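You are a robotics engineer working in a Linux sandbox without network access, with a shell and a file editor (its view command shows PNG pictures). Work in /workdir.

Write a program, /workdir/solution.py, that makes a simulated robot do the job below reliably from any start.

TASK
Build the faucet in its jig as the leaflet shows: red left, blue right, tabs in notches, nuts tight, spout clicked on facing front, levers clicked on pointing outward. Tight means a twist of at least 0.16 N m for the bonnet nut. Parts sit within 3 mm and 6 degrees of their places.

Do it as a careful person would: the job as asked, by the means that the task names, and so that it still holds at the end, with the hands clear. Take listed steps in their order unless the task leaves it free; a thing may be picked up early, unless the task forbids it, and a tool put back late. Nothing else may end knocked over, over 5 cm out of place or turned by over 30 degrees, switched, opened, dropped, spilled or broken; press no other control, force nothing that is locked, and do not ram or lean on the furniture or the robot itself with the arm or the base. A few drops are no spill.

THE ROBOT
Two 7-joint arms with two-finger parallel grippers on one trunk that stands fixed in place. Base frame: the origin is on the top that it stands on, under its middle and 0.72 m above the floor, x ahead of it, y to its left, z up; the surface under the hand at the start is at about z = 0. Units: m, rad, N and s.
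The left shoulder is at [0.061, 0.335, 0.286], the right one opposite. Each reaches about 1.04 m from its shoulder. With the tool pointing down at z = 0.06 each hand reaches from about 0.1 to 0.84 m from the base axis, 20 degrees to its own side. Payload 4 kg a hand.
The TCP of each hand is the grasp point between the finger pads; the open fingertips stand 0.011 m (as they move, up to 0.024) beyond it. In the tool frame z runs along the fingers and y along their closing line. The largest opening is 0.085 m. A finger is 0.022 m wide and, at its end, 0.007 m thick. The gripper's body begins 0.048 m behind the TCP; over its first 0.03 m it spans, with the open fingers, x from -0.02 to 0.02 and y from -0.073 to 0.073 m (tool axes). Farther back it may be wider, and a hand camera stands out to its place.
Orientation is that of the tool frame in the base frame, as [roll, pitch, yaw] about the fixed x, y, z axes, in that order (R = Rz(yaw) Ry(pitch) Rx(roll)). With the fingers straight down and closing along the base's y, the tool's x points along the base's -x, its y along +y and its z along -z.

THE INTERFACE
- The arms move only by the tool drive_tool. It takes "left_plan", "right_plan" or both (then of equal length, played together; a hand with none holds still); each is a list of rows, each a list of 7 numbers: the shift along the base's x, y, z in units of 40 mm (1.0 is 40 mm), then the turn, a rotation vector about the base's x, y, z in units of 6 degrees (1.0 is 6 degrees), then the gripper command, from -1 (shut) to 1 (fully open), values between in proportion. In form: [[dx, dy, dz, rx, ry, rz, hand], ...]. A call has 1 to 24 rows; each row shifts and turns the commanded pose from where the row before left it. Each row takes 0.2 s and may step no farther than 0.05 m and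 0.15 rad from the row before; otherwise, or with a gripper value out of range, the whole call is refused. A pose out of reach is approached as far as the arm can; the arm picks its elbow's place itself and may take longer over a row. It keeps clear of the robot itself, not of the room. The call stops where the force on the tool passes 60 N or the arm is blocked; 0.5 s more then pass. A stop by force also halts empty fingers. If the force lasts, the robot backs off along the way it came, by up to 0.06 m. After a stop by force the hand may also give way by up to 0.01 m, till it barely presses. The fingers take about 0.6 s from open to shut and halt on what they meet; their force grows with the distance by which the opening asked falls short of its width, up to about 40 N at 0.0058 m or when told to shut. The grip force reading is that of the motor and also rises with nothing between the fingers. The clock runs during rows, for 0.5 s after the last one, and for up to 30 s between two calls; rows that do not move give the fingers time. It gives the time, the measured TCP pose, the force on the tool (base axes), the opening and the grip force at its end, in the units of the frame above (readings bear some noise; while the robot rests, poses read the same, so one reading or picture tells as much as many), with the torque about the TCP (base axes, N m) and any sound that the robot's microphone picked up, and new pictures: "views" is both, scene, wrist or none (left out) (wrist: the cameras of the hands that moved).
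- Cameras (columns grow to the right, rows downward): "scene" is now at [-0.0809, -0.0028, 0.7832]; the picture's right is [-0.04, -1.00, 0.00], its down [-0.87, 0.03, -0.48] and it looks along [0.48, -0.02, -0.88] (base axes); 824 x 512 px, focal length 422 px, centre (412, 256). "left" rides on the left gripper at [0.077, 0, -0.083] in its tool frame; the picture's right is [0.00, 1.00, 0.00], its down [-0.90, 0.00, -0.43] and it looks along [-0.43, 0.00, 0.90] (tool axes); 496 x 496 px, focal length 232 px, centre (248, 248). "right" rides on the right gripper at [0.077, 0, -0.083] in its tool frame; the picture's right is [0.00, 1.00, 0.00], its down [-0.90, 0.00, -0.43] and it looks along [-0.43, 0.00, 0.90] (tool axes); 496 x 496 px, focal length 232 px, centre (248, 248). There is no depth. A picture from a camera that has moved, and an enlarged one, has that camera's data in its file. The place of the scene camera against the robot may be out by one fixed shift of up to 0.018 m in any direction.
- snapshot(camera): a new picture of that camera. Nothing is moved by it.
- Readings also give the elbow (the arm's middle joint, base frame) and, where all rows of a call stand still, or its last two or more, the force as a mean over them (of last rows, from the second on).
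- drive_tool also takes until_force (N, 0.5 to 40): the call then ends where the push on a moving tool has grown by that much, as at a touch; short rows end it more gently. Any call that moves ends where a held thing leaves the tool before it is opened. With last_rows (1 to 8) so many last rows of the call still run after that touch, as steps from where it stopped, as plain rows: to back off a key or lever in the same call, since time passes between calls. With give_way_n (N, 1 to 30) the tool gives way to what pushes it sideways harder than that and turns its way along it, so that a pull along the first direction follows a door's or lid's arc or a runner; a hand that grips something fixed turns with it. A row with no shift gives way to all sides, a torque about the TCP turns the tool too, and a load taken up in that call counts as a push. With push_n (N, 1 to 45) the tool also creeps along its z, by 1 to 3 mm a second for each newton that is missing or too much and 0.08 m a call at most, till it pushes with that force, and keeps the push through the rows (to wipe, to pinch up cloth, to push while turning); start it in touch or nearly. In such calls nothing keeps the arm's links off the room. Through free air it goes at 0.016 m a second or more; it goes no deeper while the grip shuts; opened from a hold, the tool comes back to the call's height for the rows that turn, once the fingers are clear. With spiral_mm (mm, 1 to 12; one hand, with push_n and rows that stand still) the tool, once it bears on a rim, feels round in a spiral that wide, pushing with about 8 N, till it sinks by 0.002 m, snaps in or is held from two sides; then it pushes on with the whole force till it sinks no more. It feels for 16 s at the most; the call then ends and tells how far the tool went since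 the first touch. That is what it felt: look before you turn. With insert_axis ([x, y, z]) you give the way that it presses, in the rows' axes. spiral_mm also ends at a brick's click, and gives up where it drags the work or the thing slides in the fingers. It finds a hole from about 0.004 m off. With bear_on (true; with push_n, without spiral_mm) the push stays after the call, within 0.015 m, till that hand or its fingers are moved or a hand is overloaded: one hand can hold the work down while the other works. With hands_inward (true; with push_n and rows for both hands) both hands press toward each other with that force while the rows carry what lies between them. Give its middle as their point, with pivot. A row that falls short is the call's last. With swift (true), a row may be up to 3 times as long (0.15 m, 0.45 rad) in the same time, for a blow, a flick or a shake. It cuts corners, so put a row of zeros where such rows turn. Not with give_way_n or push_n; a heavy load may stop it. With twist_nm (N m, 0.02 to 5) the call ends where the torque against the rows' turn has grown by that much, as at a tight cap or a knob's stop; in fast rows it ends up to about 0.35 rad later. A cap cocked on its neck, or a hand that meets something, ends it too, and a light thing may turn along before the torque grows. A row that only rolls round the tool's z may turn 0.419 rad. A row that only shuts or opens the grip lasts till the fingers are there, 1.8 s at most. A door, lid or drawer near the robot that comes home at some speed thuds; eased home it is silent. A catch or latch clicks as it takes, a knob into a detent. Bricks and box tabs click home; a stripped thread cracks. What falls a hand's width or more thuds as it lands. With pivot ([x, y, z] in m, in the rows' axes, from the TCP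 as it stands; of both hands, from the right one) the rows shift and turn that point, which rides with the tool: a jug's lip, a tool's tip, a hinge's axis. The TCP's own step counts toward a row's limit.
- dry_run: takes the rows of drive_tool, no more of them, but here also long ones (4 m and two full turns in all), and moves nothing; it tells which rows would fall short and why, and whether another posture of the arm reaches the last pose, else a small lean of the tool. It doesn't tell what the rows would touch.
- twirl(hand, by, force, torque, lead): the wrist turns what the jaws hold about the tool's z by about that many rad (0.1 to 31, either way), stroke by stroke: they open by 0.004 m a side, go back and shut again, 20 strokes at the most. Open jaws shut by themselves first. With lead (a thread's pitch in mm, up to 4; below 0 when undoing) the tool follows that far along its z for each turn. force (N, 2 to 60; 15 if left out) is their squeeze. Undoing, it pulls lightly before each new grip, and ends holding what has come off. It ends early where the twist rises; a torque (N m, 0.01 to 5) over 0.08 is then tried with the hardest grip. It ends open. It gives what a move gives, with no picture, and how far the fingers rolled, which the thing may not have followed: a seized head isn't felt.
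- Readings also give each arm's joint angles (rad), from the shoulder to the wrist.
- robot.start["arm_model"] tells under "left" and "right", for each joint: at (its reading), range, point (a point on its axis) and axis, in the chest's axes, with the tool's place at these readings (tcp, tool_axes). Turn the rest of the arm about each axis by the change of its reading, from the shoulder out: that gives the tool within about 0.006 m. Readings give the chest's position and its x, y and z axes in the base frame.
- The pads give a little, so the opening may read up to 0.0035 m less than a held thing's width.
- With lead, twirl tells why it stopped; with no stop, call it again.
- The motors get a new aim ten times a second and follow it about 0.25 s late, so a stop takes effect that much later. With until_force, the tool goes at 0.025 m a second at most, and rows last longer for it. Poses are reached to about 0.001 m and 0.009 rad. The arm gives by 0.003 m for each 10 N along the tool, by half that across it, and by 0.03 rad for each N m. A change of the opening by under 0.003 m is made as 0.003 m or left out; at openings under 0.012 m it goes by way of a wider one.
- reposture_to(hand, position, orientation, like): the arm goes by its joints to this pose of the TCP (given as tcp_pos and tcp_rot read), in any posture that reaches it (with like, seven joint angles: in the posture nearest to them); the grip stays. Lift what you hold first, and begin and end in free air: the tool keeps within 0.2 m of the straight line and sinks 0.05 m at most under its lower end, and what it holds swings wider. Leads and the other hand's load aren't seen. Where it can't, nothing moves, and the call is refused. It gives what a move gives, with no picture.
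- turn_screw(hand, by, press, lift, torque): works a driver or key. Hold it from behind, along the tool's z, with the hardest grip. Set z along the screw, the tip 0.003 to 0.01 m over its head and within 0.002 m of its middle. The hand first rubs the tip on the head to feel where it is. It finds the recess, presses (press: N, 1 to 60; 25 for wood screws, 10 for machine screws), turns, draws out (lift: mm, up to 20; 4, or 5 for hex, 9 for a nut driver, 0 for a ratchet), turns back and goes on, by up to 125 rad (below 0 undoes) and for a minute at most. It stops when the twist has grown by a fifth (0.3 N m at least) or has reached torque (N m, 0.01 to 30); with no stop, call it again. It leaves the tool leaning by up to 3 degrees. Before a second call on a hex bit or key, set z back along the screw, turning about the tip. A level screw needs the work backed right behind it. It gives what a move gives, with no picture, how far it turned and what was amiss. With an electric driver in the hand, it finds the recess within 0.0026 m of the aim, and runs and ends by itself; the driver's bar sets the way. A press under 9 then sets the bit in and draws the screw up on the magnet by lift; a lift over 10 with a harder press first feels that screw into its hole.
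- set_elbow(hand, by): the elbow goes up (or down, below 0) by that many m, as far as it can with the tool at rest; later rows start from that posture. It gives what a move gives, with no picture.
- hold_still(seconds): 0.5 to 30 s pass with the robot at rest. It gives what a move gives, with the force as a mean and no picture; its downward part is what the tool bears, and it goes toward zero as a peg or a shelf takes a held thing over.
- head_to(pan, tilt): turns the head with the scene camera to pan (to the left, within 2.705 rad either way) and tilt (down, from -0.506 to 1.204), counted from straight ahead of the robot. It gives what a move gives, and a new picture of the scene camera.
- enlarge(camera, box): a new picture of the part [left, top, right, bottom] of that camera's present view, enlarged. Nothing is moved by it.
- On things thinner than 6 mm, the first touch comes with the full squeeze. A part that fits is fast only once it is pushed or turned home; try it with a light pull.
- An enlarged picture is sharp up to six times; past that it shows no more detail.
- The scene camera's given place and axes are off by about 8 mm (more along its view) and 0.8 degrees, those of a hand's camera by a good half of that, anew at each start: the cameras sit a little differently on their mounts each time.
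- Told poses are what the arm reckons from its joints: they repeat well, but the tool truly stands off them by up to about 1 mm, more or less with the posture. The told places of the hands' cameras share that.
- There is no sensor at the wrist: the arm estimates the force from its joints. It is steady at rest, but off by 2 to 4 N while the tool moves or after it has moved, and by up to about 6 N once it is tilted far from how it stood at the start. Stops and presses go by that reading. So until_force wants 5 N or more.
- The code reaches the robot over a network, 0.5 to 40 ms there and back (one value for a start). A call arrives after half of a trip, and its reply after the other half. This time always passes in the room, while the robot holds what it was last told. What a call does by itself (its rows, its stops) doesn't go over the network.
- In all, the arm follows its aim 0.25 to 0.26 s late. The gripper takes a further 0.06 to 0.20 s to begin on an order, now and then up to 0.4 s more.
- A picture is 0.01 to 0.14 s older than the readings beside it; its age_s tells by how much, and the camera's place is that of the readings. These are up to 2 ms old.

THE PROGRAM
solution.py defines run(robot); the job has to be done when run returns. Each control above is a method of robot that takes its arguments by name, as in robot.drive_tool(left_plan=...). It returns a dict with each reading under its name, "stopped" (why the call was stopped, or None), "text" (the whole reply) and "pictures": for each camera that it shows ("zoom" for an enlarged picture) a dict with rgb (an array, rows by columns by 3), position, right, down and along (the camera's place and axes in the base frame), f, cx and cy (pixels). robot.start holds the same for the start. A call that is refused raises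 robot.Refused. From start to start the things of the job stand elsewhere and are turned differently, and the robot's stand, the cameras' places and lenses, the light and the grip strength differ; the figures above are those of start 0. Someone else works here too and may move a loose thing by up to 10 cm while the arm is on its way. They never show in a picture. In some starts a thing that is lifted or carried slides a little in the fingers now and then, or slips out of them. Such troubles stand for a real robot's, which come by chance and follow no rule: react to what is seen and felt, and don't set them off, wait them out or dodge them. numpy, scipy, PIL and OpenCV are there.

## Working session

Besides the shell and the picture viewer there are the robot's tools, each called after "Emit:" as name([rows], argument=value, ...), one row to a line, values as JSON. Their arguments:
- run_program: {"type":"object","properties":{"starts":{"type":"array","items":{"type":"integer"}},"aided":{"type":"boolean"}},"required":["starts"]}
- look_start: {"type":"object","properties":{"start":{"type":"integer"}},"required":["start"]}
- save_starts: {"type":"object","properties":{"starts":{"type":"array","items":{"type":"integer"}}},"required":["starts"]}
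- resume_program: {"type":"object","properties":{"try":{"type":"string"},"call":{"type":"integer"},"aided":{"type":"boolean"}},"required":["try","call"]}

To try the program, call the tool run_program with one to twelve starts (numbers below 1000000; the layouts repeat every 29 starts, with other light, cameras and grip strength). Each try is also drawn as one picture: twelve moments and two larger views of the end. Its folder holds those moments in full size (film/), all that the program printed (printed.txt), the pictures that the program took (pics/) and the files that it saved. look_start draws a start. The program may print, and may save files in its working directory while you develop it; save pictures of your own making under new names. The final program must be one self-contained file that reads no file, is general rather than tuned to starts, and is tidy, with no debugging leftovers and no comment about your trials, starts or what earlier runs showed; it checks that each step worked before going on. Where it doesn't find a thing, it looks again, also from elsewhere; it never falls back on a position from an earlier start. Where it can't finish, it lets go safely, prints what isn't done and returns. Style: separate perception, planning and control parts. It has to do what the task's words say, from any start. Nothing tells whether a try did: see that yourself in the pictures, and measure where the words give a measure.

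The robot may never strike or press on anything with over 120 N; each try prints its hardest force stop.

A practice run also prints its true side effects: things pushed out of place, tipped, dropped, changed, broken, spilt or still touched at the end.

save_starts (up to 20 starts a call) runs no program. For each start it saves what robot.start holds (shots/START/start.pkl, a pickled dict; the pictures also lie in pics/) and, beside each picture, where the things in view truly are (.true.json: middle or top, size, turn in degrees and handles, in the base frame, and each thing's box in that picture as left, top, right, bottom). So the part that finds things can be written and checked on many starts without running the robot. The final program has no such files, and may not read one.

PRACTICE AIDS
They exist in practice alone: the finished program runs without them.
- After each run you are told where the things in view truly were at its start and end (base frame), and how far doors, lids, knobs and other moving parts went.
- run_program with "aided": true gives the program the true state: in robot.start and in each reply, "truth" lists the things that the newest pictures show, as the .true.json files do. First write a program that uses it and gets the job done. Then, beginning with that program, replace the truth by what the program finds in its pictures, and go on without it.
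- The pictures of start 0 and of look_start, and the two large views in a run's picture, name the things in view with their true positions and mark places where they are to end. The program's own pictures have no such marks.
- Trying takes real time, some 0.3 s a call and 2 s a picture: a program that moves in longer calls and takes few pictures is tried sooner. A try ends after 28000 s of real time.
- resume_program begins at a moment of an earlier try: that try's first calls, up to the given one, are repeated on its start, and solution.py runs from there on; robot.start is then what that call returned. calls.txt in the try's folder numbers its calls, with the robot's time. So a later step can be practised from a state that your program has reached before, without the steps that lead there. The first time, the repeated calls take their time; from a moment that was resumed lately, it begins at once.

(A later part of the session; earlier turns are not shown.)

```bash
cd /workdir && cat src/a_geometry.py src/b_shapes.py
```

```text
"""Assemble a two-handle faucet in its jig.

Lengths are in mm, angles in degrees, poses are 4 x 4 matrices in the base frame.
The parts of this file: geometry, the kit's shapes, perception, planning, control.
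"""
import functools
import heapq
import itertools
from dataclasses import dataclass

import cv2
import numpy as np
from scipy.spatial.transform import Rotation

cv2.setNumThreads(1)

# ======================================================================================
# Geometry
# ======================================================================================

UP = np.array([0.0, 0.0, 1.0])


def shift(x=0.0, y=0.0, z=0.0):
    pose = np.eye(4)
    pose[:3, 3] = x, y, z
    return pose


def turn(x=0.0, y=0.0, z=0.0):
    """The pose that only rotates, by this rotation vector."""
    pose = np.eye(4)
    pose[:3, :3] = cv2.Rodrigues(np.radians([x, y, z], dtype=float))[0]
    return pose


def inverse(pose):
    return cv2.invert(pose)[1]


def apply(pose, points):
    return np.asarray(points) @ pose[:3, :3].T + pose[:3, 3]


def placed(pose, position):
    """The same attitude at another position."""
    pose = pose.copy()
    pose[:3, 3] = position
    return pose


def rotation_vector(pose):
    return Rotation.from_matrix(pose[:3, :3]).as_rotvec(degrees=True)


def unit(vectors):
    return vectors / np.maximum(np.linalg.norm(vectors, axis=-1, keepdims=True), 1e-9)


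def dot(a, b):
    return np.einsum('...i,...i->...', a, b)


def angle_between(a, b):
    return np.degrees(np.arccos(np.clip(dot(unit(a), unit(b)), -1, 1)))


def heading(vector):
    return np.degrees(np.arctan2(vector[..., 1], vector[..., 0]))


def wrap(angle, period=360.0):
    return (angle + period / 2) % period - period / 2


def ramp(value, zero, one):
    return np.clip((value - zero) / (one - zero), 0, 1)


# Materials, as the cameras tell them apart.
PLAIN, RED, BLUE, BRASS, WHITE, DARK, STEEL, MAT, WOOD = range(9)


class Solid:
    """A profile swept round the z axis: round or with flat sides, and stretched along x.

    The profile lists (radius, z) counterclockwise. A third entry changes the material from
    that corner on. With `half`, only the side y > 0 is there.
    """

    def __init__(self, profile, material=PLAIN, sides=0, stretch=0.0, half=False, step=1.5):
        self.sides, self.stretch, self.half = sides, stretch, half
        corners, materials = [], []
        for corner in profile:
            material = corner[2] if len(corner) > 2 else material
            corners.append(corner[:2])
            materials.append(material)
        self.corners = np.array(corners, float)
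        self._tabulate_distance()
        self._mesh(materials, step)

    def _tabulate_distance(self):
        low, high = self.corners.min(0), self.corners.max(0)
        self.cell = max(0.2, (high - low).max() / 300)
        self.origin = np.array([-2.0, low[1] - 6])
        width, height = ((high + 6 - self.origin) / self.cell).astype(int)
        outline = self.corners - [5, 0] * (self.corners[:, :1] == 0)
        inside = np.zeros((height, width), np.uint8)
        cv2.fillPoly(inside, [np.round((outline - self.origin) / self.cell * 16).astype(np.int32)],
                     1, shift=4)
        depth, gap = (cv2.distanceTransform(m, cv2.DIST_L2, 5) for m in (inside, 1 - inside))
        self.table = (gap - np.maximum(depth - 1, 0)) * self.cell

    def _ring(self, step):
        """Vertices round the axis, as core + radius * mitre."""
        radius = self.corners[:, 0].max()
        count = self.sides or 4 * max(5, round(np.pi * radius / step / 2))
        angles = (np.arange(count + 1) + 0.5) * 2 * np.pi / count
        if self.half:
            angles = np.linspace(0, np.pi, count // 2 + 1)
        mitre = np.c_[np.cos(angles), np.sin(angles)] / (np.cos(np.pi / count) if self.sides else 1)
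        core = np.sign(mitre) * [self.stretch, 0]
        lengths = np.linalg.norm(np.diff(core + radius * mitre, axis=0), axis=1)
        return subdivide(np.c_[core, mitre], np.round(lengths / step))[0]

    def _mesh(self, materials, step):
        corners = self.corners if self.corners[0, 0] == 0 else np.r_[self.corners, self.corners[:1]]
        lengths = np.linalg.norm(np.diff(corners, axis=0), axis=1)
        stations, segment = subdivide(corners, np.round(lengths / step))
        ring = self._ring(step)
        grid = np.zeros((len(stations), len(ring), 3))
        grid[..., :2] = ring[:, :2] + np.maximum(stations[:, 0, None, None], 0.01) * ring[:, 2:]
        grid[..., 2] = stations[:, 1, None]
        self.grid = grid
        self.centres = (grid[1:, 1:] + grid[1:, :-1] + grid[:-1, 1:] + grid[:-1, :-1]) / 4
        self.areas = np.cross(grid[1:, 1:] - grid[:-1, :-1], grid[1:, :-1] - grid[:-1, 1:]) / 2
        self.materials = np.repeat(np.array(materials)[segment, None], len(ring) - 1, axis=1)

    def edges(self):
        """Mesh edges: middle, vector, and the normal and material of the face on each side."""
        faces = np.dstack([unit(self.areas), self.materials])
        first = int(self.corners[0, 0] == 0)
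        groups = [(self.grid[:-1, :-1], self.grid[:-1, 1:], np.roll(faces, 1, 0), np.s_[first:]),
                  (self.grid[:-1, :-1], self.grid[1:, :-1], np.roll(faces, 1, 1), np.s_[:, int(self.half):])]
        rows = np.concatenate([np.dstack([(a + b) / 2, b - a, faces, other])[keep].reshape(-1, 14)
                               for a, b, other, keep in groups])
        return rows[np.abs(rows[:, 6:10] - rows[:, 10:14]).max(1) > 1e-3]

    def distance(self, points):
        """Signed distance of points from the surface."""
        x, y = np.abs(points[:, 0]) - self.stretch, np.abs(points[:, 1])
        if self.sides == 4:
            radius = np.maximum(x, y)
        elif self.sides == 6:
            radius = np.maximum(x, 0.5 * x + 0.866 * y)
        else:
            radius = np.hypot(np.maximum(x, 0), y)
        u, v = (radius - self.origin[0]) / self.cell, (points[:, 2] - self.origin[1]) / self.cell
        height, width = self.table.shape
        uc, vc = np.minimum(u, width - 1), np.clip(v, 0, height - 1)
        distance = self.table[(vc + 0.5).astype(int), (uc + 0.5).astype(int)]
        distance = distance + np.hypot(u - uc, v - vc) * self.cell
        return np.maximum(distance, -points[:, 1]) if self.half else distance


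def subdivide(rows, pieces):
    """Split each step between rows into so many pieces; also tell each piece's step."""
    pieces = np.maximum(pieces, 1).astype(int)
    step = np.repeat(np.arange(len(pieces)), pieces)
    share = np.concatenate([np.arange(n) / n for n in pieces])[:, None]
    return np.r_[rows[step] * (1 - share) + rows[step + 1] * share, rows[-1:]], step


def lathe(profile, material=PLAIN, at=np.eye(4), **options):
    return Solid(profile, material, **options), at


def post(radius, low, high, material=PLAIN, at=np.eye(4), **options):
    return lathe([(0, low), (radius, low), (radius, high), (0, high)], material, at, **options)


def box(x, y, z, material=PLAIN, at=np.eye(4), **options):
    """A box between the given pairs of bounds."""
    half_x, half_y = (x[1] - x[0]) / 2, (y[1] - y[0]) / 2
    frame = at @ shift(np.mean(x), np.mean(y)) @ turn(z=90 * (half_y > half_x))
    return post(min(half_x, half_y), *z, material, frame, sides=4, stretch=abs(half_x - half_y), **options)


class Shape:
    """Solids joined into one rigid thing."""

    def __init__(self, *pieces):
        self.pieces = pieces
        self.inverses = [inverse(frame) for _, frame in pieces]
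        self.clouds = [apply(frame, solid.grid.reshape(-1, 3)) for solid, frame in pieces]
        self.bounds = np.array([[cloud.min(0), cloud.max(0)] for cloud in self.clouds])
        self.low, self.high = self.bounds[:, 0].min(0), self.bounds[:, 1].max(0)
        self.middle = (self.low + self.high) / 2
        self.radius = max(np.linalg.norm(cloud - self.middle, axis=1).max() for cloud in self.clouds)

    def distance(self, points, limit=15.0):
        """Signed distance of points from the surface, up to a limit."""
        result = np.full(len(points), limit)
        x, y, z = np.ascontiguousarray(points.T)
        for (solid, _), back, (low, high) in zip(self.pieces, self.inverses, self.bounds):
            low, high = low - limit, high + limit
            near = np.flatnonzero((x > low[0]) & (x < high[0]) & (y > low[1]) & (y < high[1])
                                  & (z > low[2]) & (z < high[2]))
            if len(near):
                result[near] = np.minimum(result[near], solid.distance(apply(back, points[near])))
        return result

    def hides(self, points, eye):
        """Which points have some of this shape between them and the eye."""
        rays = unit(eye - points)
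        along = dot(self.middle - points, rays)
        half = np.sqrt(np.maximum(self.radius ** 2 - dot(self.middle - points, self.middle - points)
                                  + along ** 2, 0))
        start = np.maximum(along - half, 0) + 0.8
        end = np.minimum(along + half, np.linalg.norm(eye - points, axis=1) - 30)
        hidden = np.zeros(len(points), bool)
        todo = np.flatnonzero(start < end)
        if len(todo):
            count = int(min((end - start)[todo].max() / 2, 40)) + 2
            reach = start[todo, None] + (end - start)[todo, None] * np.linspace(0, 1, count) ** 1.3
            samples = points[todo, None] + reach[..., None] * rays[todo, None]
            hidden[todo] = self.distance(samples.reshape(-1, 3), 0.0).reshape(-1, count).min(1) < -0.3
        return hidden

    def _exposed(self, rows_of, vectors):
        """Rows of all solids (a point, then vectors), less those inside another solid."""
        kept = []
        for index, (solid, frame) in enumerate(self.pieces):
            rows = rows_of(solid)
            rows[:, :3] = apply(frame, rows[:, :3])
            for k in vectors:
                rows[:, k:k + 3] = rows[:, k:k + 3] @ frame[:3, :3].T
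            for other, back in enumerate(self.inverses):
                if other != index:
                    depth = self.pieces[other][0].distance(apply(back, rows[:, :3]))
                    rows = rows[depth > (0.01 if other > index else -0.1)]
            kept.append(rows)
        return np.concatenate(kept)

    def edges(self):
        return self._exposed(Solid.edges, (3, 6, 10))

    def creases(self):
        edges = self.edges
        return (dot(edges[:, 6:9], edges[:, 10:13]) < 0.8) | (edges[:, 9] != edges[:, 13])

    def faces(self):
        """Mesh faces: middle, area vector and material."""
        return self._exposed(lambda s: np.dstack([s.centres, s.areas, s.materials]).reshape(-1, 7), (3,))

    def points(self):
        """Points spread over the surface, some 3 mm apart at least."""
        cloud = np.concatenate(self.clouds)
        return cloud[np.unique(np.round(cloud / 3), axis=0, return_index=True)[1]]


@dataclass(eq=False)
class Thing:
    shape: Shape
    pose: np.ndarray

    @property
    def middle(self):
        return apply(self.pose, self.shape.middle)

    @property
    def points(self):
        return apply(self.pose, self.shape.points)

    def distance(self, points, limit=15.0):
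        return self.shape.distance(apply(inverse(self.pose), points), limit)

    def hides(self, points, eye):
        back = inverse(self.pose)
        return self.shape.hides(apply(back, points), apply(back, eye))


def joined(*things):
    """Things as one rigid thing, in the frame of the first."""
    pose = things[0].pose
    return Thing(Shape(*[(solid, inverse(pose) @ thing.pose @ frame)
                         for thing in things for solid, frame in thing.shape.pieces]), pose)


def lean(pose):
    """How far a frame's z axis is from straight up."""
    return angle_between(pose[:3, 2], UP)


def levelled(pose):
    """The pose turned about its origin till its z axis is straight up."""
    return placed(turn(*unit(np.cross(pose[:3, 2], UP)) * lean(pose)) @ pose, pose[:3, 3])


# ======================================================================================
# The kit and the robot's hand. A part's frame has z up its axis and its origin at its foot.
# ======================================================================================

MAT_TOP = 12.0
BOARD_HALF = np.array([320.0, 135.0])
JIG = shift(0, -70)                      # the body's frame in the board's; the front is toward -y
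HOLDERS = dict(rod=[shift(-220, 45, MAT_TOP)], spout=[shift(-40, 50, MAT_TOP)],
               ring=[shift(-210, y, 20) for y in (-90, -25)],
               lever=[shift(x, -85, MAT_TOP) @ turn(z=90) for x in (225, 285)])
SEAT_X, GUIDE_Y, DECK_TOP = 51.0, 23.0, 64.0


def cartridge_shape(colour):
    """The tabs point along x."""
    return Shape(
        lathe([(0, 0), (7.4, 0), (9, 1.6), (9, 13.3, DARK), (9, 14.4, colour), (9, 26.1), (4.35, 26.1, BRASS),
               (4.35, 58), (3.4, 60), (0, 60)], colour, step=1.0),
        box((-11.8, 11.8), (-1.8, 1.8), (21.1, 26.09), colour, step=0.7))


def ring_shape():
    return Shape(lathe([(5.2, 0), (11.65, 0), (11.65, 3.9), (5.2, 3.9)], WHITE, step=1.0))


def nut_shape():
    """Two of the flats face along x."""
    return Shape(lathe([(0, 13), (11, 13), (11, 0), (14.3, 0), (15.5, 1.2), (15.5, 15), (14.2, 16), (0, 16)],
                       BRASS, sides=6),
                 post(5.55, 14, 16.05, DARK, step=1.0))


def bell_shape():
    return Shape(lathe([(0, 40), (18, 36), (21.5, 0), (23.6, 0), (23.6, 3.3), (21.8, 6.3), (21.1, 29), (19.5, 36.7),
                        (15, 43), (10.7, 46), (6.2, 46, DARK), (0, 46)], STEEL))


def collar_shape():
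    return Shape(lathe([(0, 0), (9.1, 0, STEEL), (17.1, 0), (17, 9), (14.3, 13.8), (13.5, 22), (9.1, 22, PLAIN),
                        (9.1, 0.3, DARK), (0, 0.3)], DARK, step=1.2))


def rod_shape():
    return Shape(lathe([(0, 0), (2.2, 0), (2.2, 58.2), (6.8, 63), (6.8, 74), (4.5, 78), (0, 78)], STEEL, step=1.2))


def spout_shape():
    """The arch leads toward x."""
    bend, rise, tube = 45, 82, 10.4
    circle = [(bend + tube * np.cos(a), tube * np.sin(a)) for a in np.arange(28) * np.pi / 14]
    riser = [(tube, rise + 1), (0, rise + 1)]
    return Shape(
        lathe(circle, STEEL, shift(bend, 0, rise) @ turn(x=90), half=True, step=3),
        lathe([(0, 20), (8.6, 20), (8.6, 0), (12, 0), (12, 22), (tube, 23), *riser], STEEL, step=2),
        lathe([(0, 60), (11.7, 60), (11.7, 73), (tube, 74), *riser], STEEL, shift(2 * bend), step=2))


def lever_shape(colour):
    """The arm points along x."""
    return Shape(
        lathe([(0, 12), (4.5, 12), (4.5, 0), (9.8, 0), (11.3, 1.5), (11.3, 21.3), (9.6, 23.5), (7.65, 23.6, colour),
               (7.6, 24), (0, 24)], STEEL, step=1.2),
        lathe([(0, 8), (3.6, 8), (3.6, 12), (5.7, 57), (4, 59.5), (0, 59.5)], STEEL,
              shift(0, 0, 16) @ turn(y=86.5), step=1.2))


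def body_shape():
    """Its frame lies on the table under the spigot."""
    seat = [(9.9, 63), (12.4, 63), (12.4, 90), (9.9, 90)]
    return Shape(
        lathe([(0, 53), (28, 53), (28, 61), (27, 63.2), (25, DECK_TOP), (0, DECK_TOP)], STEEL,
              stretch=SEAT_X, step=2.5),
        lathe(seat, BRASS, shift(-SEAT_X)), lathe(seat, BRASS, shift(SEAT_X)),
        lathe([(4.7, 63), (8.4, 63), (8.4, 102), (7, 104), (4.7, 104)], BRASS, step=1.2),
        lathe([(2.6, 63), (5, 63), (5, 88), (3.7, 88, DARK), (2.6, 85)], STEEL, shift(0, GUIDE_Y), step=1.2))


def board_shape():
    """Its frame lies on the table under its middle."""
    half = BOARD_HALF[1]
    return Shape(lathe([(0, 0), (half, 0), (half, MAT_TOP), (half - 8, MAT_TOP, MAT), (0, MAT_TOP)], WOOD,
                       sides=4, stretch=BOARD_HALF[0] - half, step=6))


def fixtures_shape():
    """The jig, holders and rests on the board."""
    pieces = [box((-91, 91), (-35, 35), (11, 52), WOOD, JIG, step=4),
              lathe([(3, -1), (8, -1), (8, 22), (3, 22)], WOOD, HOLDERS['rod'][0], step=2),
              post(11.5, -1, 59.5, WOOD, HOLDERS['spout'][0] @ shift(90), step=2)]
    for at in HOLDERS['ring']:
        pieces += [lathe([(0, -9), (7.5, -9), (7.5, 0), (4, 0), (4, 6.5), (0, 6.5)], WOOD, at),
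                   lathe([(9.7, -9), (13.5, -9), (13.5, 1), (9.7, 1)], WOOD, at @ shift(60), step=2)]
    for at in HOLDERS['lever']:
        pieces += [post(3.7, -1, 10, WOOD, at), box((46, 58), (-8, 8), (-1, 12), WOOD, at, step=2)]
    return Shape(*pieces)


def leaflet_shape():
    """The room behind the board in which the leaflet leans."""
    return Shape(box((-340, 340), (0, 40), (-10, 340), at=shift(0, 146) @ turn(x=-35.7), step=40))


def trunk_shape():
    return Shape(post(47, 0, 55, step=10), box((-50, 100), (-25, 25), (72, 115), step=15),
                 box((-120, 45), (-25, 25), (50, 800), step=40),
                 *[post(50, 0, 330, at=shift(60, y), step=30) for y in (-330, 330)])


def fingertip(opening):
    """How far the fingertips stand beyond the TCP."""
    return 24 - 57 * (1 - np.sqrt(1 - (opening / 114 - 0.103) ** 2))


def link(start, end, half_width):
    """A bar of the gripper between two points (y, z) of the tool frame."""
    y, z = np.subtract(end, start)
    frame = shift(0, *start) @ turn(x=np.degrees(np.arctan2(-y, z)))
    return box((-half_width, half_width), (-6, 6), (-3, np.hypot(y, z) + 3), at=frame, step=6)


@functools.cache
def palm_pieces():
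    return (box((-20, 20), (-25, 25), (-100, -48), step=7), box((-20, 20), (-72, 72), (-92, -68), step=9),
            post(38, -140, -98, step=12), post(48, -370, -140, step=20),
            box((-52, -30), (-15, 15), (-120, -83), step=8), box((65, 99), (-15, 15), (-115, -83), step=8),
            box((35, 80), (-50, 50), (-175, -133), step=12))


@functools.cache
def gripper_shape(opening):
    """The hand with its camera and wrist, in the tool frame."""
    y, tip = opening / 2, fingertip(opening)
    finger = [box((-11, 11), (y, y + 7), (tip - 37.5, tip), step=3),
              box((-8, 8), (y + 7, y + 14), (tip - 40, tip - 6.5), step=4),
              link((y + 10, tip - 42), (y + 27, tip - 46), 15),
              link((y + 27, tip - 46), (64, -76), 15),
              link((y + 8, tip - 45), (13, -80), 20)]
    return Shape(*finger, *[(solid, turn(z=180) @ frame) for solid, frame in finger], *palm_pieces())


def around(count, span=360):
    return np.arange(count) * span / count


def attitudes(*families):
    """Rotations from (tilt, headings of the tilt, spins about the part's own axis)."""
    return [turn(z=lean) @ turn(y=tilt) @ turn(z=spin)
            for tilt, leans, spins in families for lean in leans for spin in spins]


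@dataclass
class Waist:
    """The length of a part's axis by which the fingers can take it."""
    low: float
    high: float
    width: float
    tip: float             # where on the axis the fingertips should end
    spins: dict = None     # the turns of the hand about the axis that suit, with their costs; else any
    pitch: float = 20      # how far the hand may lean from the axis when it mounts the part
    by_ends: bool = False  # when it lies, it may also be taken by its two ends


@dataclass(eq=False)
class Kind:
    """What is known of a kind of part before it is seen."""
    name: str
    shape: Shape
    colour: int            # the material that gives it away
    waist: Waist
    rests: list            # the attitudes that it commonly rests in
    tumbles: list          # further attitudes that it may have after a fall

    @property
    def holders(self):
        return HOLDERS.get(self.name.split()[-1], [])


def make_kinds():
    upright, inverted = (0, [0], [0]), (180, [0], [0])
    kinds = [
        Kind('ring', ring_shape(), WHITE, Waist(0, 4, 23.2, -0.5, pitch=10),
             attitudes(upright), attitudes((25, around(8), [0]), (50, around(12), [0]))),
        Kind('nut', nut_shape(), BRASS, Waist(1, 15, 31, 4, dict.fromkeys(around(6) + 30, 0), pitch=0),
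             attitudes((0, [0], around(5, 60))),
             attitudes((22, around(8), around(3, 60)), (90, around(18), [0]), (180, [0], around(5, 60)))),
        Kind('bell', bell_shape(), STEEL, Waist(7, 29, 43.4, 13),
             attitudes(upright, (12, around(6), [0]), (22, around(12), [0])),
             attitudes((40, around(12), [0]), (94, around(24), [0]), inverted)),
        Kind('collar', collar_shape(), STEEL, Waist(0, 9, 34, 2.5),
             attitudes(upright, (17, around(6), [0]), (32, around(12), [0])),
             attitudes((90, around(24), [0]), inverted)),
        Kind('rod', rod_shape(), STEEL, Waist(63, 74, 13.6, 60, pitch=60),
             attitudes(upright), attitudes((86, around(48), [0]))),
        Kind('spout', spout_shape(), STEEL, Waist(40, 82, 20.8, 68, {0: 0, 180: 1.5, 90: 3, -90: 3}, pitch=60),
             attitudes((0, [0], around(48))), attitudes((90, around(48), [90, -90])))]
    for name, colour in (('red', RED), ('blue', BLUE)):
        kinds += [
            Kind(name + ' cartridge', cartridge_shape(colour), colour, Waist(28, 58, 8.8, 34, by_ends=True),
                 attitudes((0, [0], around(12, 180)), (90, around(30), [55, 90, 125])),
                 attitudes((15, around(8), around(4, 180)), (75, around(24), [90]), (105, around(24), [90]))),
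            Kind(name + ' lever', lever_shape(colour), colour, Waist(2, 21, 22.8, 5, {180: 0, 0: 1, 160: 1.5, -160: 1.5, 20: 2, -20: 2}),
                 attitudes((0, around(36), [0]), (15, around(36), [0]), (28, around(36), [0])),
                 attitudes((90, around(36), [85, -85]), (180, around(36), [0])))]
    return {kind.name: kind for kind in kinds}


class Part(Thing):
    def __init__(self, kind, pose):
        super().__init__(kind.shape, pose)
        self.kind = kind
        self.fast = False      # it has clicked on, or has been screwed tight
        self.staged = False    # it has been put down for a better grip


class World:
    """Where the things stand, as last seen."""

    def __init__(self):
        self.board, self.fixtures, self.leaflet, self.body, self.trunk = (
            Thing(shape(), np.eye(4)) for shape in (board_shape, fixtures_shape, leaflet_shape, body_shape, trunk_shape))
        self.loose, self.mounted = [], []
        self.put_board(np.eye(4))

    def put_board(self, pose, with_body=True):
        self.board.pose = self.fixtures.pose = self.leaflet.pose = pose
        if with_body:
            self.body.pose = pose @ JIG

    def put_body(self, pose):
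        change = pose @ inverse(self.body.pose)
        for thing in [self.body, *self.mounted]:
            thing.pose = change @ thing.pose

    def things(self, but=None):
        """All that stands on the table or the board."""
        return [thing for thing in [self.fixtures, self.body, self.leaflet, self.trunk, *self.mounted, *self.loose]
                if thing is not but]

    def floor(self, points):
        """The height of the table or the board under these points."""
        local = apply(inverse(self.board.pose), points)
        return MAT_TOP * (np.abs(local[..., :2]) < BOARD_HALF + 1).all(-1)

    def resting(self, shape, attitude, place):
        """The pose of a shape in that attitude with its middle over a place, and standing on the floor."""
        pose = placed(attitude, np.r_[place[:2], 0] - attitude[:3, :3] @ shape.middle)
        points = apply(pose, shape.points)
        return shift(z=np.max(self.floor(points) - points[:, 2])) @ pose
```

```bash
cd /workdir && cat src/c_perception.py
```

```text
# ======================================================================================
# Perception: the shapes are searched for in pictures, then fitted to the edges there.
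# ======================================================================================

LEAST_QUALITY = 0.25     # a fit that scores less is not taken for the part


class Lens:
    """What is learnt about a camera: how it sits on its mount, and its colour cast."""

    def __init__(self):
        self.offset = np.eye(4)
        self.gains = np.ones(3, np.float32)


class View:
    """A picture with its camera's data. `hand` is the gripper that may hide things in it."""

    def __init__(self, picture, lens, hand=None):
        self.rgb, self.lens, self.hand = picture['rgb'], lens, hand
        self.told = shift(*np.multiply(picture['position'], 1000))
        self.told[:3, :3] = np.transpose([picture['right'], picture['down'], picture['along']])
        self.focal = picture['f']
        self.centre = np.array([picture['cx'], picture['cy']]) - 0.5

    @property
    def pose(self):
        return self.told @ self.lens.offset

    @property
    def eye(self):
        return self.pose[:3, 3]

    def project(self, points):
        local = apply(inverse(self.pose), points)
        return self.focal * local[..., :2] / np.maximum(local[..., 2:], 1) + self.centre

    def covers(self, points, margin=2):
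        pixels = self.project(points)
        return ((pixels > margin) & (pixels < np.array(self.rgb.shape[1::-1]) - 1 - margin)).all(-1)

    def on_level(self, pixels, height):
        """Where the rays through these pixels reach that height."""
        flat = (np.asarray(pixels) - self.centre) / self.focal
        rays = flat @ self.pose[:3, :2].T + self.pose[:3, 2]
        return self.eye + rays * (height - self.eye[2]) / np.minimum(rays[..., 2:], -1e-3)

    def pixel_size(self, point):
        return apply(inverse(self.pose), point)[2] / self.focal

    def reduced(self, factor):
        """This view with coarser pixels."""
        if factor <= 1:
            return self
        view = View.__new__(View)
        view.lens, view.hand, view.told = self.lens, self.hand, self.told
        view.rgb = cv2.resize(self.rgb, None, fx=1 / factor, fy=1 / factor, interpolation=cv2.INTER_AREA)
        view.focal, view.centre = self.focal / factor, (self.centre + 0.5) / factor - 0.5
        return view

    def gradients(self):
        """Products xx, xy and yy of the relative colour gradient."""
        image = cv2.GaussianBlur(np.log(self.rgb.astype(np.float32) + 25), (0, 0), 0.8)
        gx, gy = (cv2.Scharr(image, -1, *order, scale=1 / 32) for order in ((1, 0), (0, 1)))
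        return np.dstack([(gx * gx).mean(2), (gx * gy).mean(2), (gy * gy).mean(2)])

    def materials(self):
        """For each material, how well each pixel fits it."""
        image = cv2.GaussianBlur(self.rgb.astype(np.float32), (0, 0), 0.6) * self.lens.gains + 6
        red, green, blue = np.moveaxis(image, 2, 0)
        warmth = (red - blue) / (red + blue)
        level = cv2.resize(image.max(2), (16, 16), interpolation=cv2.INTER_AREA)
        level = image.max(2) / np.percentile(level, 25)
        maps = np.zeros((9,) + red.shape, np.float32)
        maps[RED] = ramp(red / green, 1.7, 2.1) * ramp(green / blue, 1.9, 1.6)
        maps[BLUE] = ramp(warmth, -0.1, -0.22)
        maps[BRASS] = ramp(green / blue, 1.6, 2.05) * ramp(red / green, 2.6, 2.0)
        maps[WHITE] = ramp(level, 1.15, 1.6) * ramp(image.min(2), 160, 200) * ramp(warmth, 0.14, 0.09)
        maps[DARK] = ramp(level, 0.8, 0.5)
        maps[STEEL] = np.maximum(ramp(warmth, 0.03, 0.08), maps[WHITE]) * ramp(warmth, 0.26, 0.20)
        maps[MAT] = ramp(np.abs(warmth), 0.16, 0.08) * ramp(image.max(2), 200, 160)
        maps[WOOD] = ramp(warmth, 0.1, 0.2)
        return maps


def sample(image, pixels):
    pixels = np.asarray(pixels, np.float32)
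    return cv2.remap(image, pixels[..., 0], pixels[..., 1], cv2.INTER_LINEAR)


def edge_strength(gradients, nx, ny):
    """The gradient across an edge with this normal, less that along it."""
    xx, xy, yy = np.moveaxis(gradients, -1, 0)
    across = xx * nx * nx + 2 * xy * nx * ny + yy * ny * ny
    return np.sqrt(np.maximum(across - 2 * (xx + yy - across), 0))


def saturate(strength, half):
    return strength ** 2 / (strength ** 2 + half ** 2)


def pick_evenly(weights, count):
    """Indices drawn evenly by weight, and the weight that each stands for."""
    total = np.cumsum(weights)
    if not len(total) or total[-1] <= 0:
        return np.zeros(0, int), np.zeros(0)
    drawn = np.searchsorted(total, (np.arange(count) + (np.arange(count) * 0.618) % 1) * total[-1] / count)
    index, times = np.unique(drawn, return_counts=True)
    return index, times * total[-1] / count


def in_sight(points, view, blockers):
    seen = view.covers(points)
    for thing in [*blockers, *([view.hand] if view.hand else [])]:
        seen[seen] = ~thing.hides(points[seen], view.eye)
    return seen


class Outline:
    """The edges of a thing that a view should show: points of its frame, normals and weights."""

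    def __init__(self, thing, view, blockers=(), count=300):
        edges = thing.shape.edges
        eye = apply(inverse(thing.pose), view.eye)
        rays = unit(edges[:, :3] - eye)
        first, second = dot(edges[:, 6:9], rays) < 0, dot(edges[:, 10:13], rays) < 0
        rim = first != second
        keep = rim | (first & thing.shape.creases)
        edges, rays, rim = edges[keep], rays[keep], rim[keep]
        normals = np.cross(edges[:, 3:6], rays)
        lengths = np.linalg.norm(normals, axis=1)
        smooth = ~thing.shape.creases[keep]
        normals[smooth] = edges[smooth, 6:9] + edges[smooth, 10:13]
        facing = np.maximum(dot(edges[:, 6:9], unit(UP @ thing.pose[:3, :3] - rays)),
                            dot(edges[:, 10:13], unit(UP @ thing.pose[:3, :3] - rays)))
        steel = (edges[:, 9] == STEEL) & (edges[:, 13] == STEEL)
        clarity = np.where(steel & (facing < 0.7), 0.4, 1.0)
        clarity[~rim & (dot(edges[:, 6:9], edges[:, 10:13]) > 0.6) & (edges[:, 9] == edges[:, 13])] *= 0.5
        index, weights = pick_evenly(lengths * clarity, count)
        seen = in_sight(apply(thing.pose, edges[index, :3]), view, [thing, *blockers])
        index = index[seen]
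        self.points, self.weights, self.normals = edges[index, :3], weights[seen], unit(normals[index])

    def in_picture(self, pose, view):
        """Pixels of the points, and the edges' normals there."""
        pixels = view.project(apply(pose, self.points))
        rays = unit(self.points - apply(inverse(pose), view.eye))
        along = view.project(apply(pose, self.points + 0.1 * np.cross(self.normals, rays))) - pixels
        return pixels, unit(along[:, ::-1] * [1, -1])


def edge_offsets(view, pixels, normals, reach):
    """For each point: how far along its normal a picture edge lies, and how sure that is."""
    steps = np.arange(-np.ceil(2.5 * reach) - 1, np.ceil(2.5 * reach) + 2)
    profile = edge_strength(sample(view.gradients, pixels[:, None] + steps[:, None] * normals[:, None]),
                            normals[:, :1], normals[:, 1:])
    before, peak, after = profile[:, :-2], profile[:, 1:-1], profile[:, 2:]
    offsets = steps[1:-1] + 0.5 * (after - before) / np.maximum(2 * peak - before - after, 1e-6)
    votes = ((peak > before) & (peak >= after)) * saturate(peak, 0.025)
    votes = votes * np.exp(-0.5 * np.minimum(np.abs(offsets) / reach, 10) ** 2)
    total = votes.sum(1)
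    return (votes * offsets).sum(1) / (total + 1e-9), total / (total + 0.15), votes.max(1)


def fit(thing, views, spread, blockers=(), start=2.0, axes=np.eye(4), lens=None):
    """Move a thing till its outline lies on the edges in the views; tell what share was met.

    spread gives the prior's widths for three shifts and three turns along the given axes, and
    start how far off the outline may be. With a lens, its offset on the mount is fitted too.
    The size is left a little free, so that a blurred edge is not taken for a change of depth.
    """
    pivot = placed(axes, thing.middle)
    local, first_offset = inverse(pivot) @ thing.pose, lens.offset if lens else None
    widths = np.r_[spread, 0.15, [5, 5, 5, 0.7, 0.7, 0.7] if lens else []]
    change = np.zeros(len(widths))

    def put(values):
        size = np.diag([1 + values[6] / thing.shape.radius] * 3 + [1])
        thing.pose = pivot @ shift(*values[:3]) @ turn(*values[3:6]) @ size @ local
        if lens:
            lens.offset = first_offset @ shift(*values[7:10]) @ turn(*values[10:])

    for reach in np.geomspace(start, 0.3, 4):
        outlines = [(view, Outline(thing, view, blockers)) for view in views]
        outlines = [(view, outline) for view, outline in outlines if len(outline.points) > 5]
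        for _ in range(4 if outlines else 0):
            seen = [outline.in_picture(thing.pose, view) for view, outline in outlines]
            offsets, weights, slopes = [], [], []
            for (view, outline), (pixels, normals) in zip(outlines, seen):
                width = max(reach / view.pixel_size(thing.middle), 1.0)
                offset, sure, _ = edge_offsets(view, pixels, normals, width)
                offsets.append(offset)
                weights.append(sure * outline.weights / 4 / width ** 2)
            for probe in np.eye(len(widths)) * 0.05:
                put(change + probe)
                slopes.append(np.concatenate([
                    dot(view.project(apply(thing.pose, outline.points)) - pixels, normals) / 0.05
                    for (view, outline), (pixels, normals) in zip(outlines, seen)]))
            offsets, weights, slopes = np.concatenate(offsets), np.concatenate(weights), np.array(slopes)
            change = change + np.linalg.solve(slopes * weights @ slopes.T + np.diag(widths ** -2.0),
                                              slopes @ (weights * offsets) - change / widths ** 2)
            put(change)
    share = support(thing, outlines)
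    change[6] = 0
    put(change)
    return share


def support(thing, outlines):
    """The share of a thing's outline that lies on picture edges."""
    met, total = 0.0, 1e-6
    for view, outline in outlines:
        width = max(0.4 / view.pixel_size(thing.middle), 1.0)
        met += outline.weights @ edge_offsets(view, *outline.in_picture(thing.pose, view), width)[2]
        total += outline.weights.sum()
    return met / total


class Skin:
    """The faces of a thing that a view should show, with their materials."""

    def __init__(self, thing, view, blockers=(), count=40):
        faces = thing.shape.faces
        rays = unit(faces[:, :3] - apply(inverse(thing.pose), view.eye))
        areas, normals = -dot(faces[:, 3:6], rays), unit(faces[:, 3:6])
        mirrored = (rays - 2 * dot(rays, normals)[:, None] * normals) @ thing.pose[2, :3]
        areas = np.maximum(areas, 0) * ((faces[:, 6] != STEEL) | (mirrored > 0.3))
        drawn = [pick_evenly(areas * (faces[:, 6] == material), count) for material in range(PLAIN + 1, WOOD + 1)]
        index, weights = (np.concatenate(column) for column in zip(*drawn))
        seen = in_sight(apply(thing.pose, faces[index, :3]), view, [thing, *blockers])
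        self.points, self.weights = faces[index[seen], :3], weights[seen]
        self.materials = faces[index[seen], 6].astype(int)


class Evidence:
    """A view at a coarser scale, as maps of materials and of edges in eight directions."""
    PAD = 60

    def __init__(self, view, point, pixel):
        self.view = view.reduced(pixel / view.pixel_size(point))
        edges = [saturate(edge_strength(self.view.gradients, np.cos(a), np.sin(a)), 0.035)
                 for a in np.radians(around(8, 180), dtype=np.float32)]
        edges = [cv2.GaussianBlur(edge, (0, 0), 0.9) for edge in edges]
        self.maps = np.pad(np.r_[self.view.materials(), edges], ((0, 0), (self.PAD,) * 2, (self.PAD,) * 2))

    def read(self, channels, pixels, moves):
        """Map values at the pixels (rows) for each move of all of them (columns)."""
        _, height, width = self.maps.shape
        moves = np.round(np.clip(moves, -self.PAD, self.PAD)).astype(int) @ [1, width]
        cells = np.round(pixels + self.PAD).astype(int) @ [1, width] + channels * height * width
        return self.maps.take(cells[:, None] + moves, mode='clip')


def likeness(thing, evidence, moves, blockers=()):
    """How well edges and materials match for each move of a thing, each from 0 to 1."""
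    edge_sum, edge_weight = np.zeros(len(moves)), 1e-6
    skin_sum, skin_weight = np.zeros((WOOD + 1, len(moves))), np.zeros(WOOD + 1)
    for item in evidence:
        view = item.view
        steps = view.project(thing.middle + moves) - view.project(thing.middle)
        outline, skin = Outline(thing, view, blockers, 110), Skin(thing, view, blockers, 30)
        pixels, normals = outline.in_picture(thing.pose, view)
        channels = WOOD + 1 + np.round(heading(normals) / 22.5).astype(int) % 8
        edge_sum += outline.weights.astype(np.float32) @ item.read(channels, pixels, steps)
        edge_weight += outline.weights.sum()
        shares = (skin.materials == np.arange(WOOD + 1)[:, None]) * skin.weights
        skin_sum += shares.astype(np.float32) @ item.read(
            skin.materials, view.project(apply(thing.pose, skin.points)), steps)
        skin_weight += shares.sum(1)
    say = np.minimum(skin_weight / (40 * len(evidence)), 1)
    say[[DARK, STEEL]] *= 0.5
    matches = 0.1 + 0.9 * skin_sum / (skin_weight[:, None] + 1e-6)
    return edge_sum / edge_weight, np.exp((say @ np.log(matches) + 0.1 * np.log(0.5)) / (say.sum() + 0.1))


def search(shape, poses, evidence, moves, by_colour=True):
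    """Try each pose with each move; give the poses' best places as things, best first."""
    found = []
    for pose in poses:
        edges, skin = likeness(Thing(shape, pose), evidence, moves)
        scores = edges * skin ** by_colour
        found.append((scores.max(), Thing(shape, shift(*moves[scores.argmax()]) @ pose)))
    return [thing for _, thing in sorted(found, key=lambda item: -item[0])]


def grid(radius, step, heights=(0,)):
    """Moves that fill a disc, at each of some heights."""
    line = np.arange(-(radius // step), radius // step + 1) * step
    moves = np.array(list(itertools.product(line, line, heights)), float)
    return moves[np.hypot(moves[:, 0], moves[:, 1]) <= radius]


def overlap(first, second):
    """Whether two things would stand in each other."""
    apart = np.linalg.norm(first.middle - second.middle)
    if apart > first.shape.radius + second.shape.radius:
        return False
    if apart + abs(first.shape.radius - second.shape.radius) < 4:
        return True
    return sum(np.sum(a.distance(b.points, 0.0) < -1.2) for a, b in ((first, second), (second, first))) > 14


def quality(thing, views, blockers=()):
    """How well a thing shows in the views just where it is said to be, from 0 to 1."""
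    evidence = [Evidence(view, thing.middle, 0.5) for view in views]
    skin = likeness(thing, evidence, np.zeros((1, 3)), blockers)[1][0]
    return skin * support(thing, [(view, Outline(thing, view, blockers)) for view in views])


def locate(kind, views, poses, radius, heights, others, solid=()):
    """The best fit of a kind of part near the poses, as (quality, part).

    The others may hide it; it cannot stand in those that are listed as solid.
    """
    if not views:
        return 0.0, None
    pixel = max(0.6, kind.shape.radius / 50)
    heights, depth = (heights, 3) if len(views) > 1 else ([0], 0.5)
    evidence = [Evidence(view, apply(poses[0], kind.shape.middle), pixel) for view in views]
    found = search(kind.shape, poses, evidence, grid(radius, max(1.5 * pixel, radius / 12), heights))
    best = 0.0, None
    for thing in [t for t in found[:8] if not any(overlap(t, other) for other in solid)][:3]:
        part = Part(kind, thing.pose)
        share = fit(part, views, [3, 3, depth, 6, 6, 10], others, start=2.5 * pixel)
        if lean(part.pose) < 10:
            upright = Part(kind, placed(levelled(part.pose), 0))
            upright.pose[:3, 3] = part.middle - upright.middle
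            upright_share = fit(upright, views, [2, 2, depth, 0.05, 0.05, 5], others, start=1.0)
            if upright_share > 0.93 * share:
                part, share = upright, upright_share
        share *= likeness(part, evidence, np.zeros((1, 3)), others)[1][0]
        if share > best[0] and not any(overlap(part, other) for other in solid):
            best = share, part
    return best


def find_board(world, views, radius, yaws, pixel):
    """Search for the board with its jig round its present pose; tell how well it matches."""
    kit = joined(world.board, world.fixtures, world.body)
    evidence = [Evidence(view, kit.middle, pixel) for view in views]
    kit = search(kit.shape, [kit.pose @ turn(z=yaw) for yaw in yaws], evidence, grid(radius, 1.5 * pixel))[0]
    fit(kit, views, [10, 10, 0.01, 0.01, 0.01, 3], start=2 * pixel)
    world.put_board(kit.pose)
    return likeness(kit, evidence, np.zeros((1, 3)))[1][0]


def balance_colours(world, views):
    """Set the lens's gains so that the mat is grey."""
    spots = apply(world.board.pose, grid(340, 15) + [0, 0, MAT_TOP])
    spots = spots[world.floor(spots) > 0]
    colours = np.concatenate([sample(view.rgb, view.project(spots)[None])[0][view.covers(spots)] for view in views]) + 1.0
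    views[0].lens.gains = (1 / np.median(colours / colours.mean(1, keepdims=True), axis=0)).astype(np.float32)


def calibrate(world, close_views, wide_views):
    """Fit the camera's offset on its mount together with the body, then the board; tell how well."""
    lens, body = close_views[0].lens, world.body
    rows, moves = [], []
    for view in close_views:
        found = search(body.shape, [body.pose], [Evidence(view, body.middle, 0.8)], grid(24, 1.2))[0]
        ray = body.middle - view.eye
        rows.append(np.c_[np.eye(2), -np.c_[np.eye(2), -ray[:2] / ray[2]] @ view.pose[:3, :3]])
        moves.append((found.middle - body.middle)[:2])
    rows, moves = np.concatenate(rows), np.concatenate(moves)
    errors = np.linalg.solve(rows.T @ rows + 0.02 * np.eye(5), rows.T @ moves)
    body.pose, lens.offset = shift(*errors[:2]) @ body.pose, lens.offset @ shift(*errors[2:])
    for start in (3, 1):
        share = fit(body, close_views + wide_views, [3, 3, 0.3, 0.05, 0.05, 2], start=start, lens=lens)
    world.put_board(levelled(placed(body.pose, body.pose[:3, 3] * [1, 1, 0])) @ inverse(JIG), with_body=False)
    board = joined(world.board, world.fixtures)
    fit(board, wide_views, [2, 2, 0.01, 0.01, 0.01, 1.5], [body], start=4)
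    world.put_board(board.pose, with_body=False)
    return share


def unexplained(view, world, known):
    """A mask of the pixels that show none of the known things, nor the board's rim."""
    mask = np.ones(view.rgb.shape[:2], np.uint8)
    for thing in [*known, view.hand]:
        for (solid, _), cloud in zip(thing.shape.pieces, thing.shape.clouds):
            cloud = apply(thing.pose, cloud).reshape(solid.grid.shape)
            for piece in [cloud[:, k:k + 5] for k in range(0, cloud.shape[1] - 1, 4)] if solid.half else [cloud]:
                piece = piece[(piece - view.eye) @ view.pose[:3, 2] > 45]
                if len(piece) > 2:
                    cv2.fillConvexPoly(mask, cv2.convexHull(view.project(piece).astype(np.int32)), 0)
    for inset, height in ((0, 0), (0, MAT_TOP), (8, MAT_TOP)):
        corners = np.c_[np.array([[1, 1], [1, -1], [-1, -1], [-1, 1], [1, 1]]) * (BOARD_HALF - inset), [height] * 5]
        line = apply(world.board.pose, subdivide(corners, np.full(4, 60))[0])
        for pixel_pair in itertools.pairwise(view.project(line).astype(int).tolist()):
            cv2.line(mask, *pixel_pair, 0, 2)
    return cv2.erode(mask, np.ones((5, 5), np.uint8))


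def leads(colour, views, masks, count, level):
    """The places at which the views show most of a colour that no known thing accounts for.

    Steel mirrors what is round it, so for steel any edge counts.
    """
    corners = np.concatenate([view.on_level([[0, 0], [0, 496], [496, 0], [496, 496]], level) for view in views])
    low, high = np.clip([corners.min(0), corners.max(0)], [-200, -450, 0], [950, 450, 0])
    cells = np.dstack([*np.meshgrid(np.arange(low[0], high[0], 1.5), np.arange(low[1], high[1], 1.5))])
    cells = np.dstack([cells, np.full(cells.shape[:2], level)])
    total, seen = np.zeros(cells.shape[:2], np.float32), np.full(cells.shape[:2], 0.3, np.float32)
    for view, mask in zip(views, masks):
        if colour == STEEL:
            signs = ramp(np.sqrt(view.gradients[..., 0] + view.gradients[..., 2]), 0.03, 0.09)
        else:
            signs = view.materials()[colour]
        total += sample(signs * mask, view.project(cells))
        seen += view.covers(cells)
    strength = cv2.GaussianBlur(total / seen, (0, 0), 7 if colour == STEEL else 4)
    places = []
    while len(places) < count and strength.max() > 0.03:
        place = cells.reshape(-1, 3)[strength.argmax()]
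        strength[np.linalg.norm(cells - place, axis=2) < 26] = 0
        places.append(place)
    return places


def best_pair(views, point):
    """Of the views that show a point, the two that show it best and from different sides."""
    def badness(view):
        return np.linalg.norm(view.eye - point) / 300 + (not view.covers(point, 35)) + 2 * view.hand.hides(point[None], view.eye)[0]
    views = sorted([view for view in views if view.covers(point)], key=badness)
    return views[:1] + sorted(views[1:], key=lambda view: badness(view) + max(
        0, 1 - angle_between(view.eye - point, views[0].eye - point) / 20))[:1]


def spot_parts(world, views, wanted, fallen=False):
    """Find the wanted kinds of part in wide views; give those found.

    The board's holders are looked at first. With `fallen`, the parts may lie in any attitude,
    and on the jig too.
    """
    wanted, found = list(wanted), []

    def accept(candidates, least):
        for share, part in sorted(candidates, key=lambda item: -item[0]):
            if share > least and part.kind in wanted and not any(overlap(part, other) for other in found):
                found.append(part)
                wanted.remove(part.kind)

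    def in_holder(kind, holder):
        pose = world.board.pose @ holder
        pair = best_pair(views, apply(pose, kind.shape.middle))
        share, part = locate(kind, pair, [pose], 2, [0], world.things(), world.loose)
        return (share, part) if part and np.linalg.norm(part.pose[:3, 3] - pose[:3, 3]) < 4 else (0, None)

    def at_lead(kind, place):
        poses = [world.resting(kind.shape, attitude, place) for attitude in kind.rests + kind.tumbles * fallen]
        on_jig = fallen and world.fixtures.distance(place[None])[0] < 15
        return locate(kind, best_pair(views, place), poses, 6 + 0.6 * kind.shape.radius,
                      np.arange(-12, 65 if on_jig else 13, 4), world.things() + found,
                      [world.fixtures, *world.loose, *found])

    accept([in_holder(kind, holder) for kind in dict.fromkeys(wanted) for holder in kind.holders], LEAST_QUALITY)
    for colours in ((RED, BLUE, BRASS, WHITE), (STEEL,), (STEEL,)):
        kinds = [kind for kind in dict.fromkeys(wanted) if kind.colour in colours]
        known = [thing for thing in world.things() + found if not (fallen and thing is world.fixtures)]
        masks = [unexplained(view, world, known) for view in views] if kinds else []
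        candidates = []
        for colour in {kind.colour for kind in kinds}:
            count = sum(kind.colour == colour for kind in wanted) + (colour == STEEL) + 1 + 2 * fallen
            candidates += [at_lead(kind, place) for place in leads(colour, views, masks, count, 28)
                           for kind in kinds if kind.colour == colour]
        accept(candidates, LEAST_QUALITY)
    return found


def refit_body(world, views, but=None):
    """Fit the body with what is mounted on it, as it can shift a little in the jig."""
    faucet = joined(world.body, *[part for part in world.mounted if part is not but])
    others = [thing for thing in [*world.loose, but] if thing]
    share = fit(faucet, views, [1, 1, 0.1, 0.02, 0.02, 0.7], others, start=1.5)
    world.put_body(faucet.pose)
    return share


def fit_in_hand(part, view):
    """Fit a held part, which may have slid or swung between the pads; tell how well it shows.

    Only edges count, since the hand's shadow changes the colours.
    """
    tool, waist, expected = view.hand.pose, part.kind.waist, part.pose
    share = fit(part, [view], [0.7, 0.3, 1.2, 1.0, 2.5, 1.5], start=1.2, axes=tool)
    pinch = placed(tool, apply(expected, [0, 0, (waist.tip + waist.high) / 2]))
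    poses = [pinch @ turn(y=swing) @ inverse(pinch) @ expected for swing in np.arange(-21, 22, 3.5)]
    moves = np.array(list(itertools.product(np.arange(-3, 3.1, 0.75), [0], np.arange(-9, 15, 0.75)))) @ tool[:3, :3].T
    for slid in search(part.shape, poses, [Evidence(view, part.middle, 0.4)], moves, by_colour=False)[:2]:
        slid_share = fit(slid, [view], [1.5, 0.3, 3, 1.0, 4, 2], start=1.0, axes=tool) - 0.07
        if slid_share > share:
            part.pose, share = slid.pose, slid_share
    return share
```

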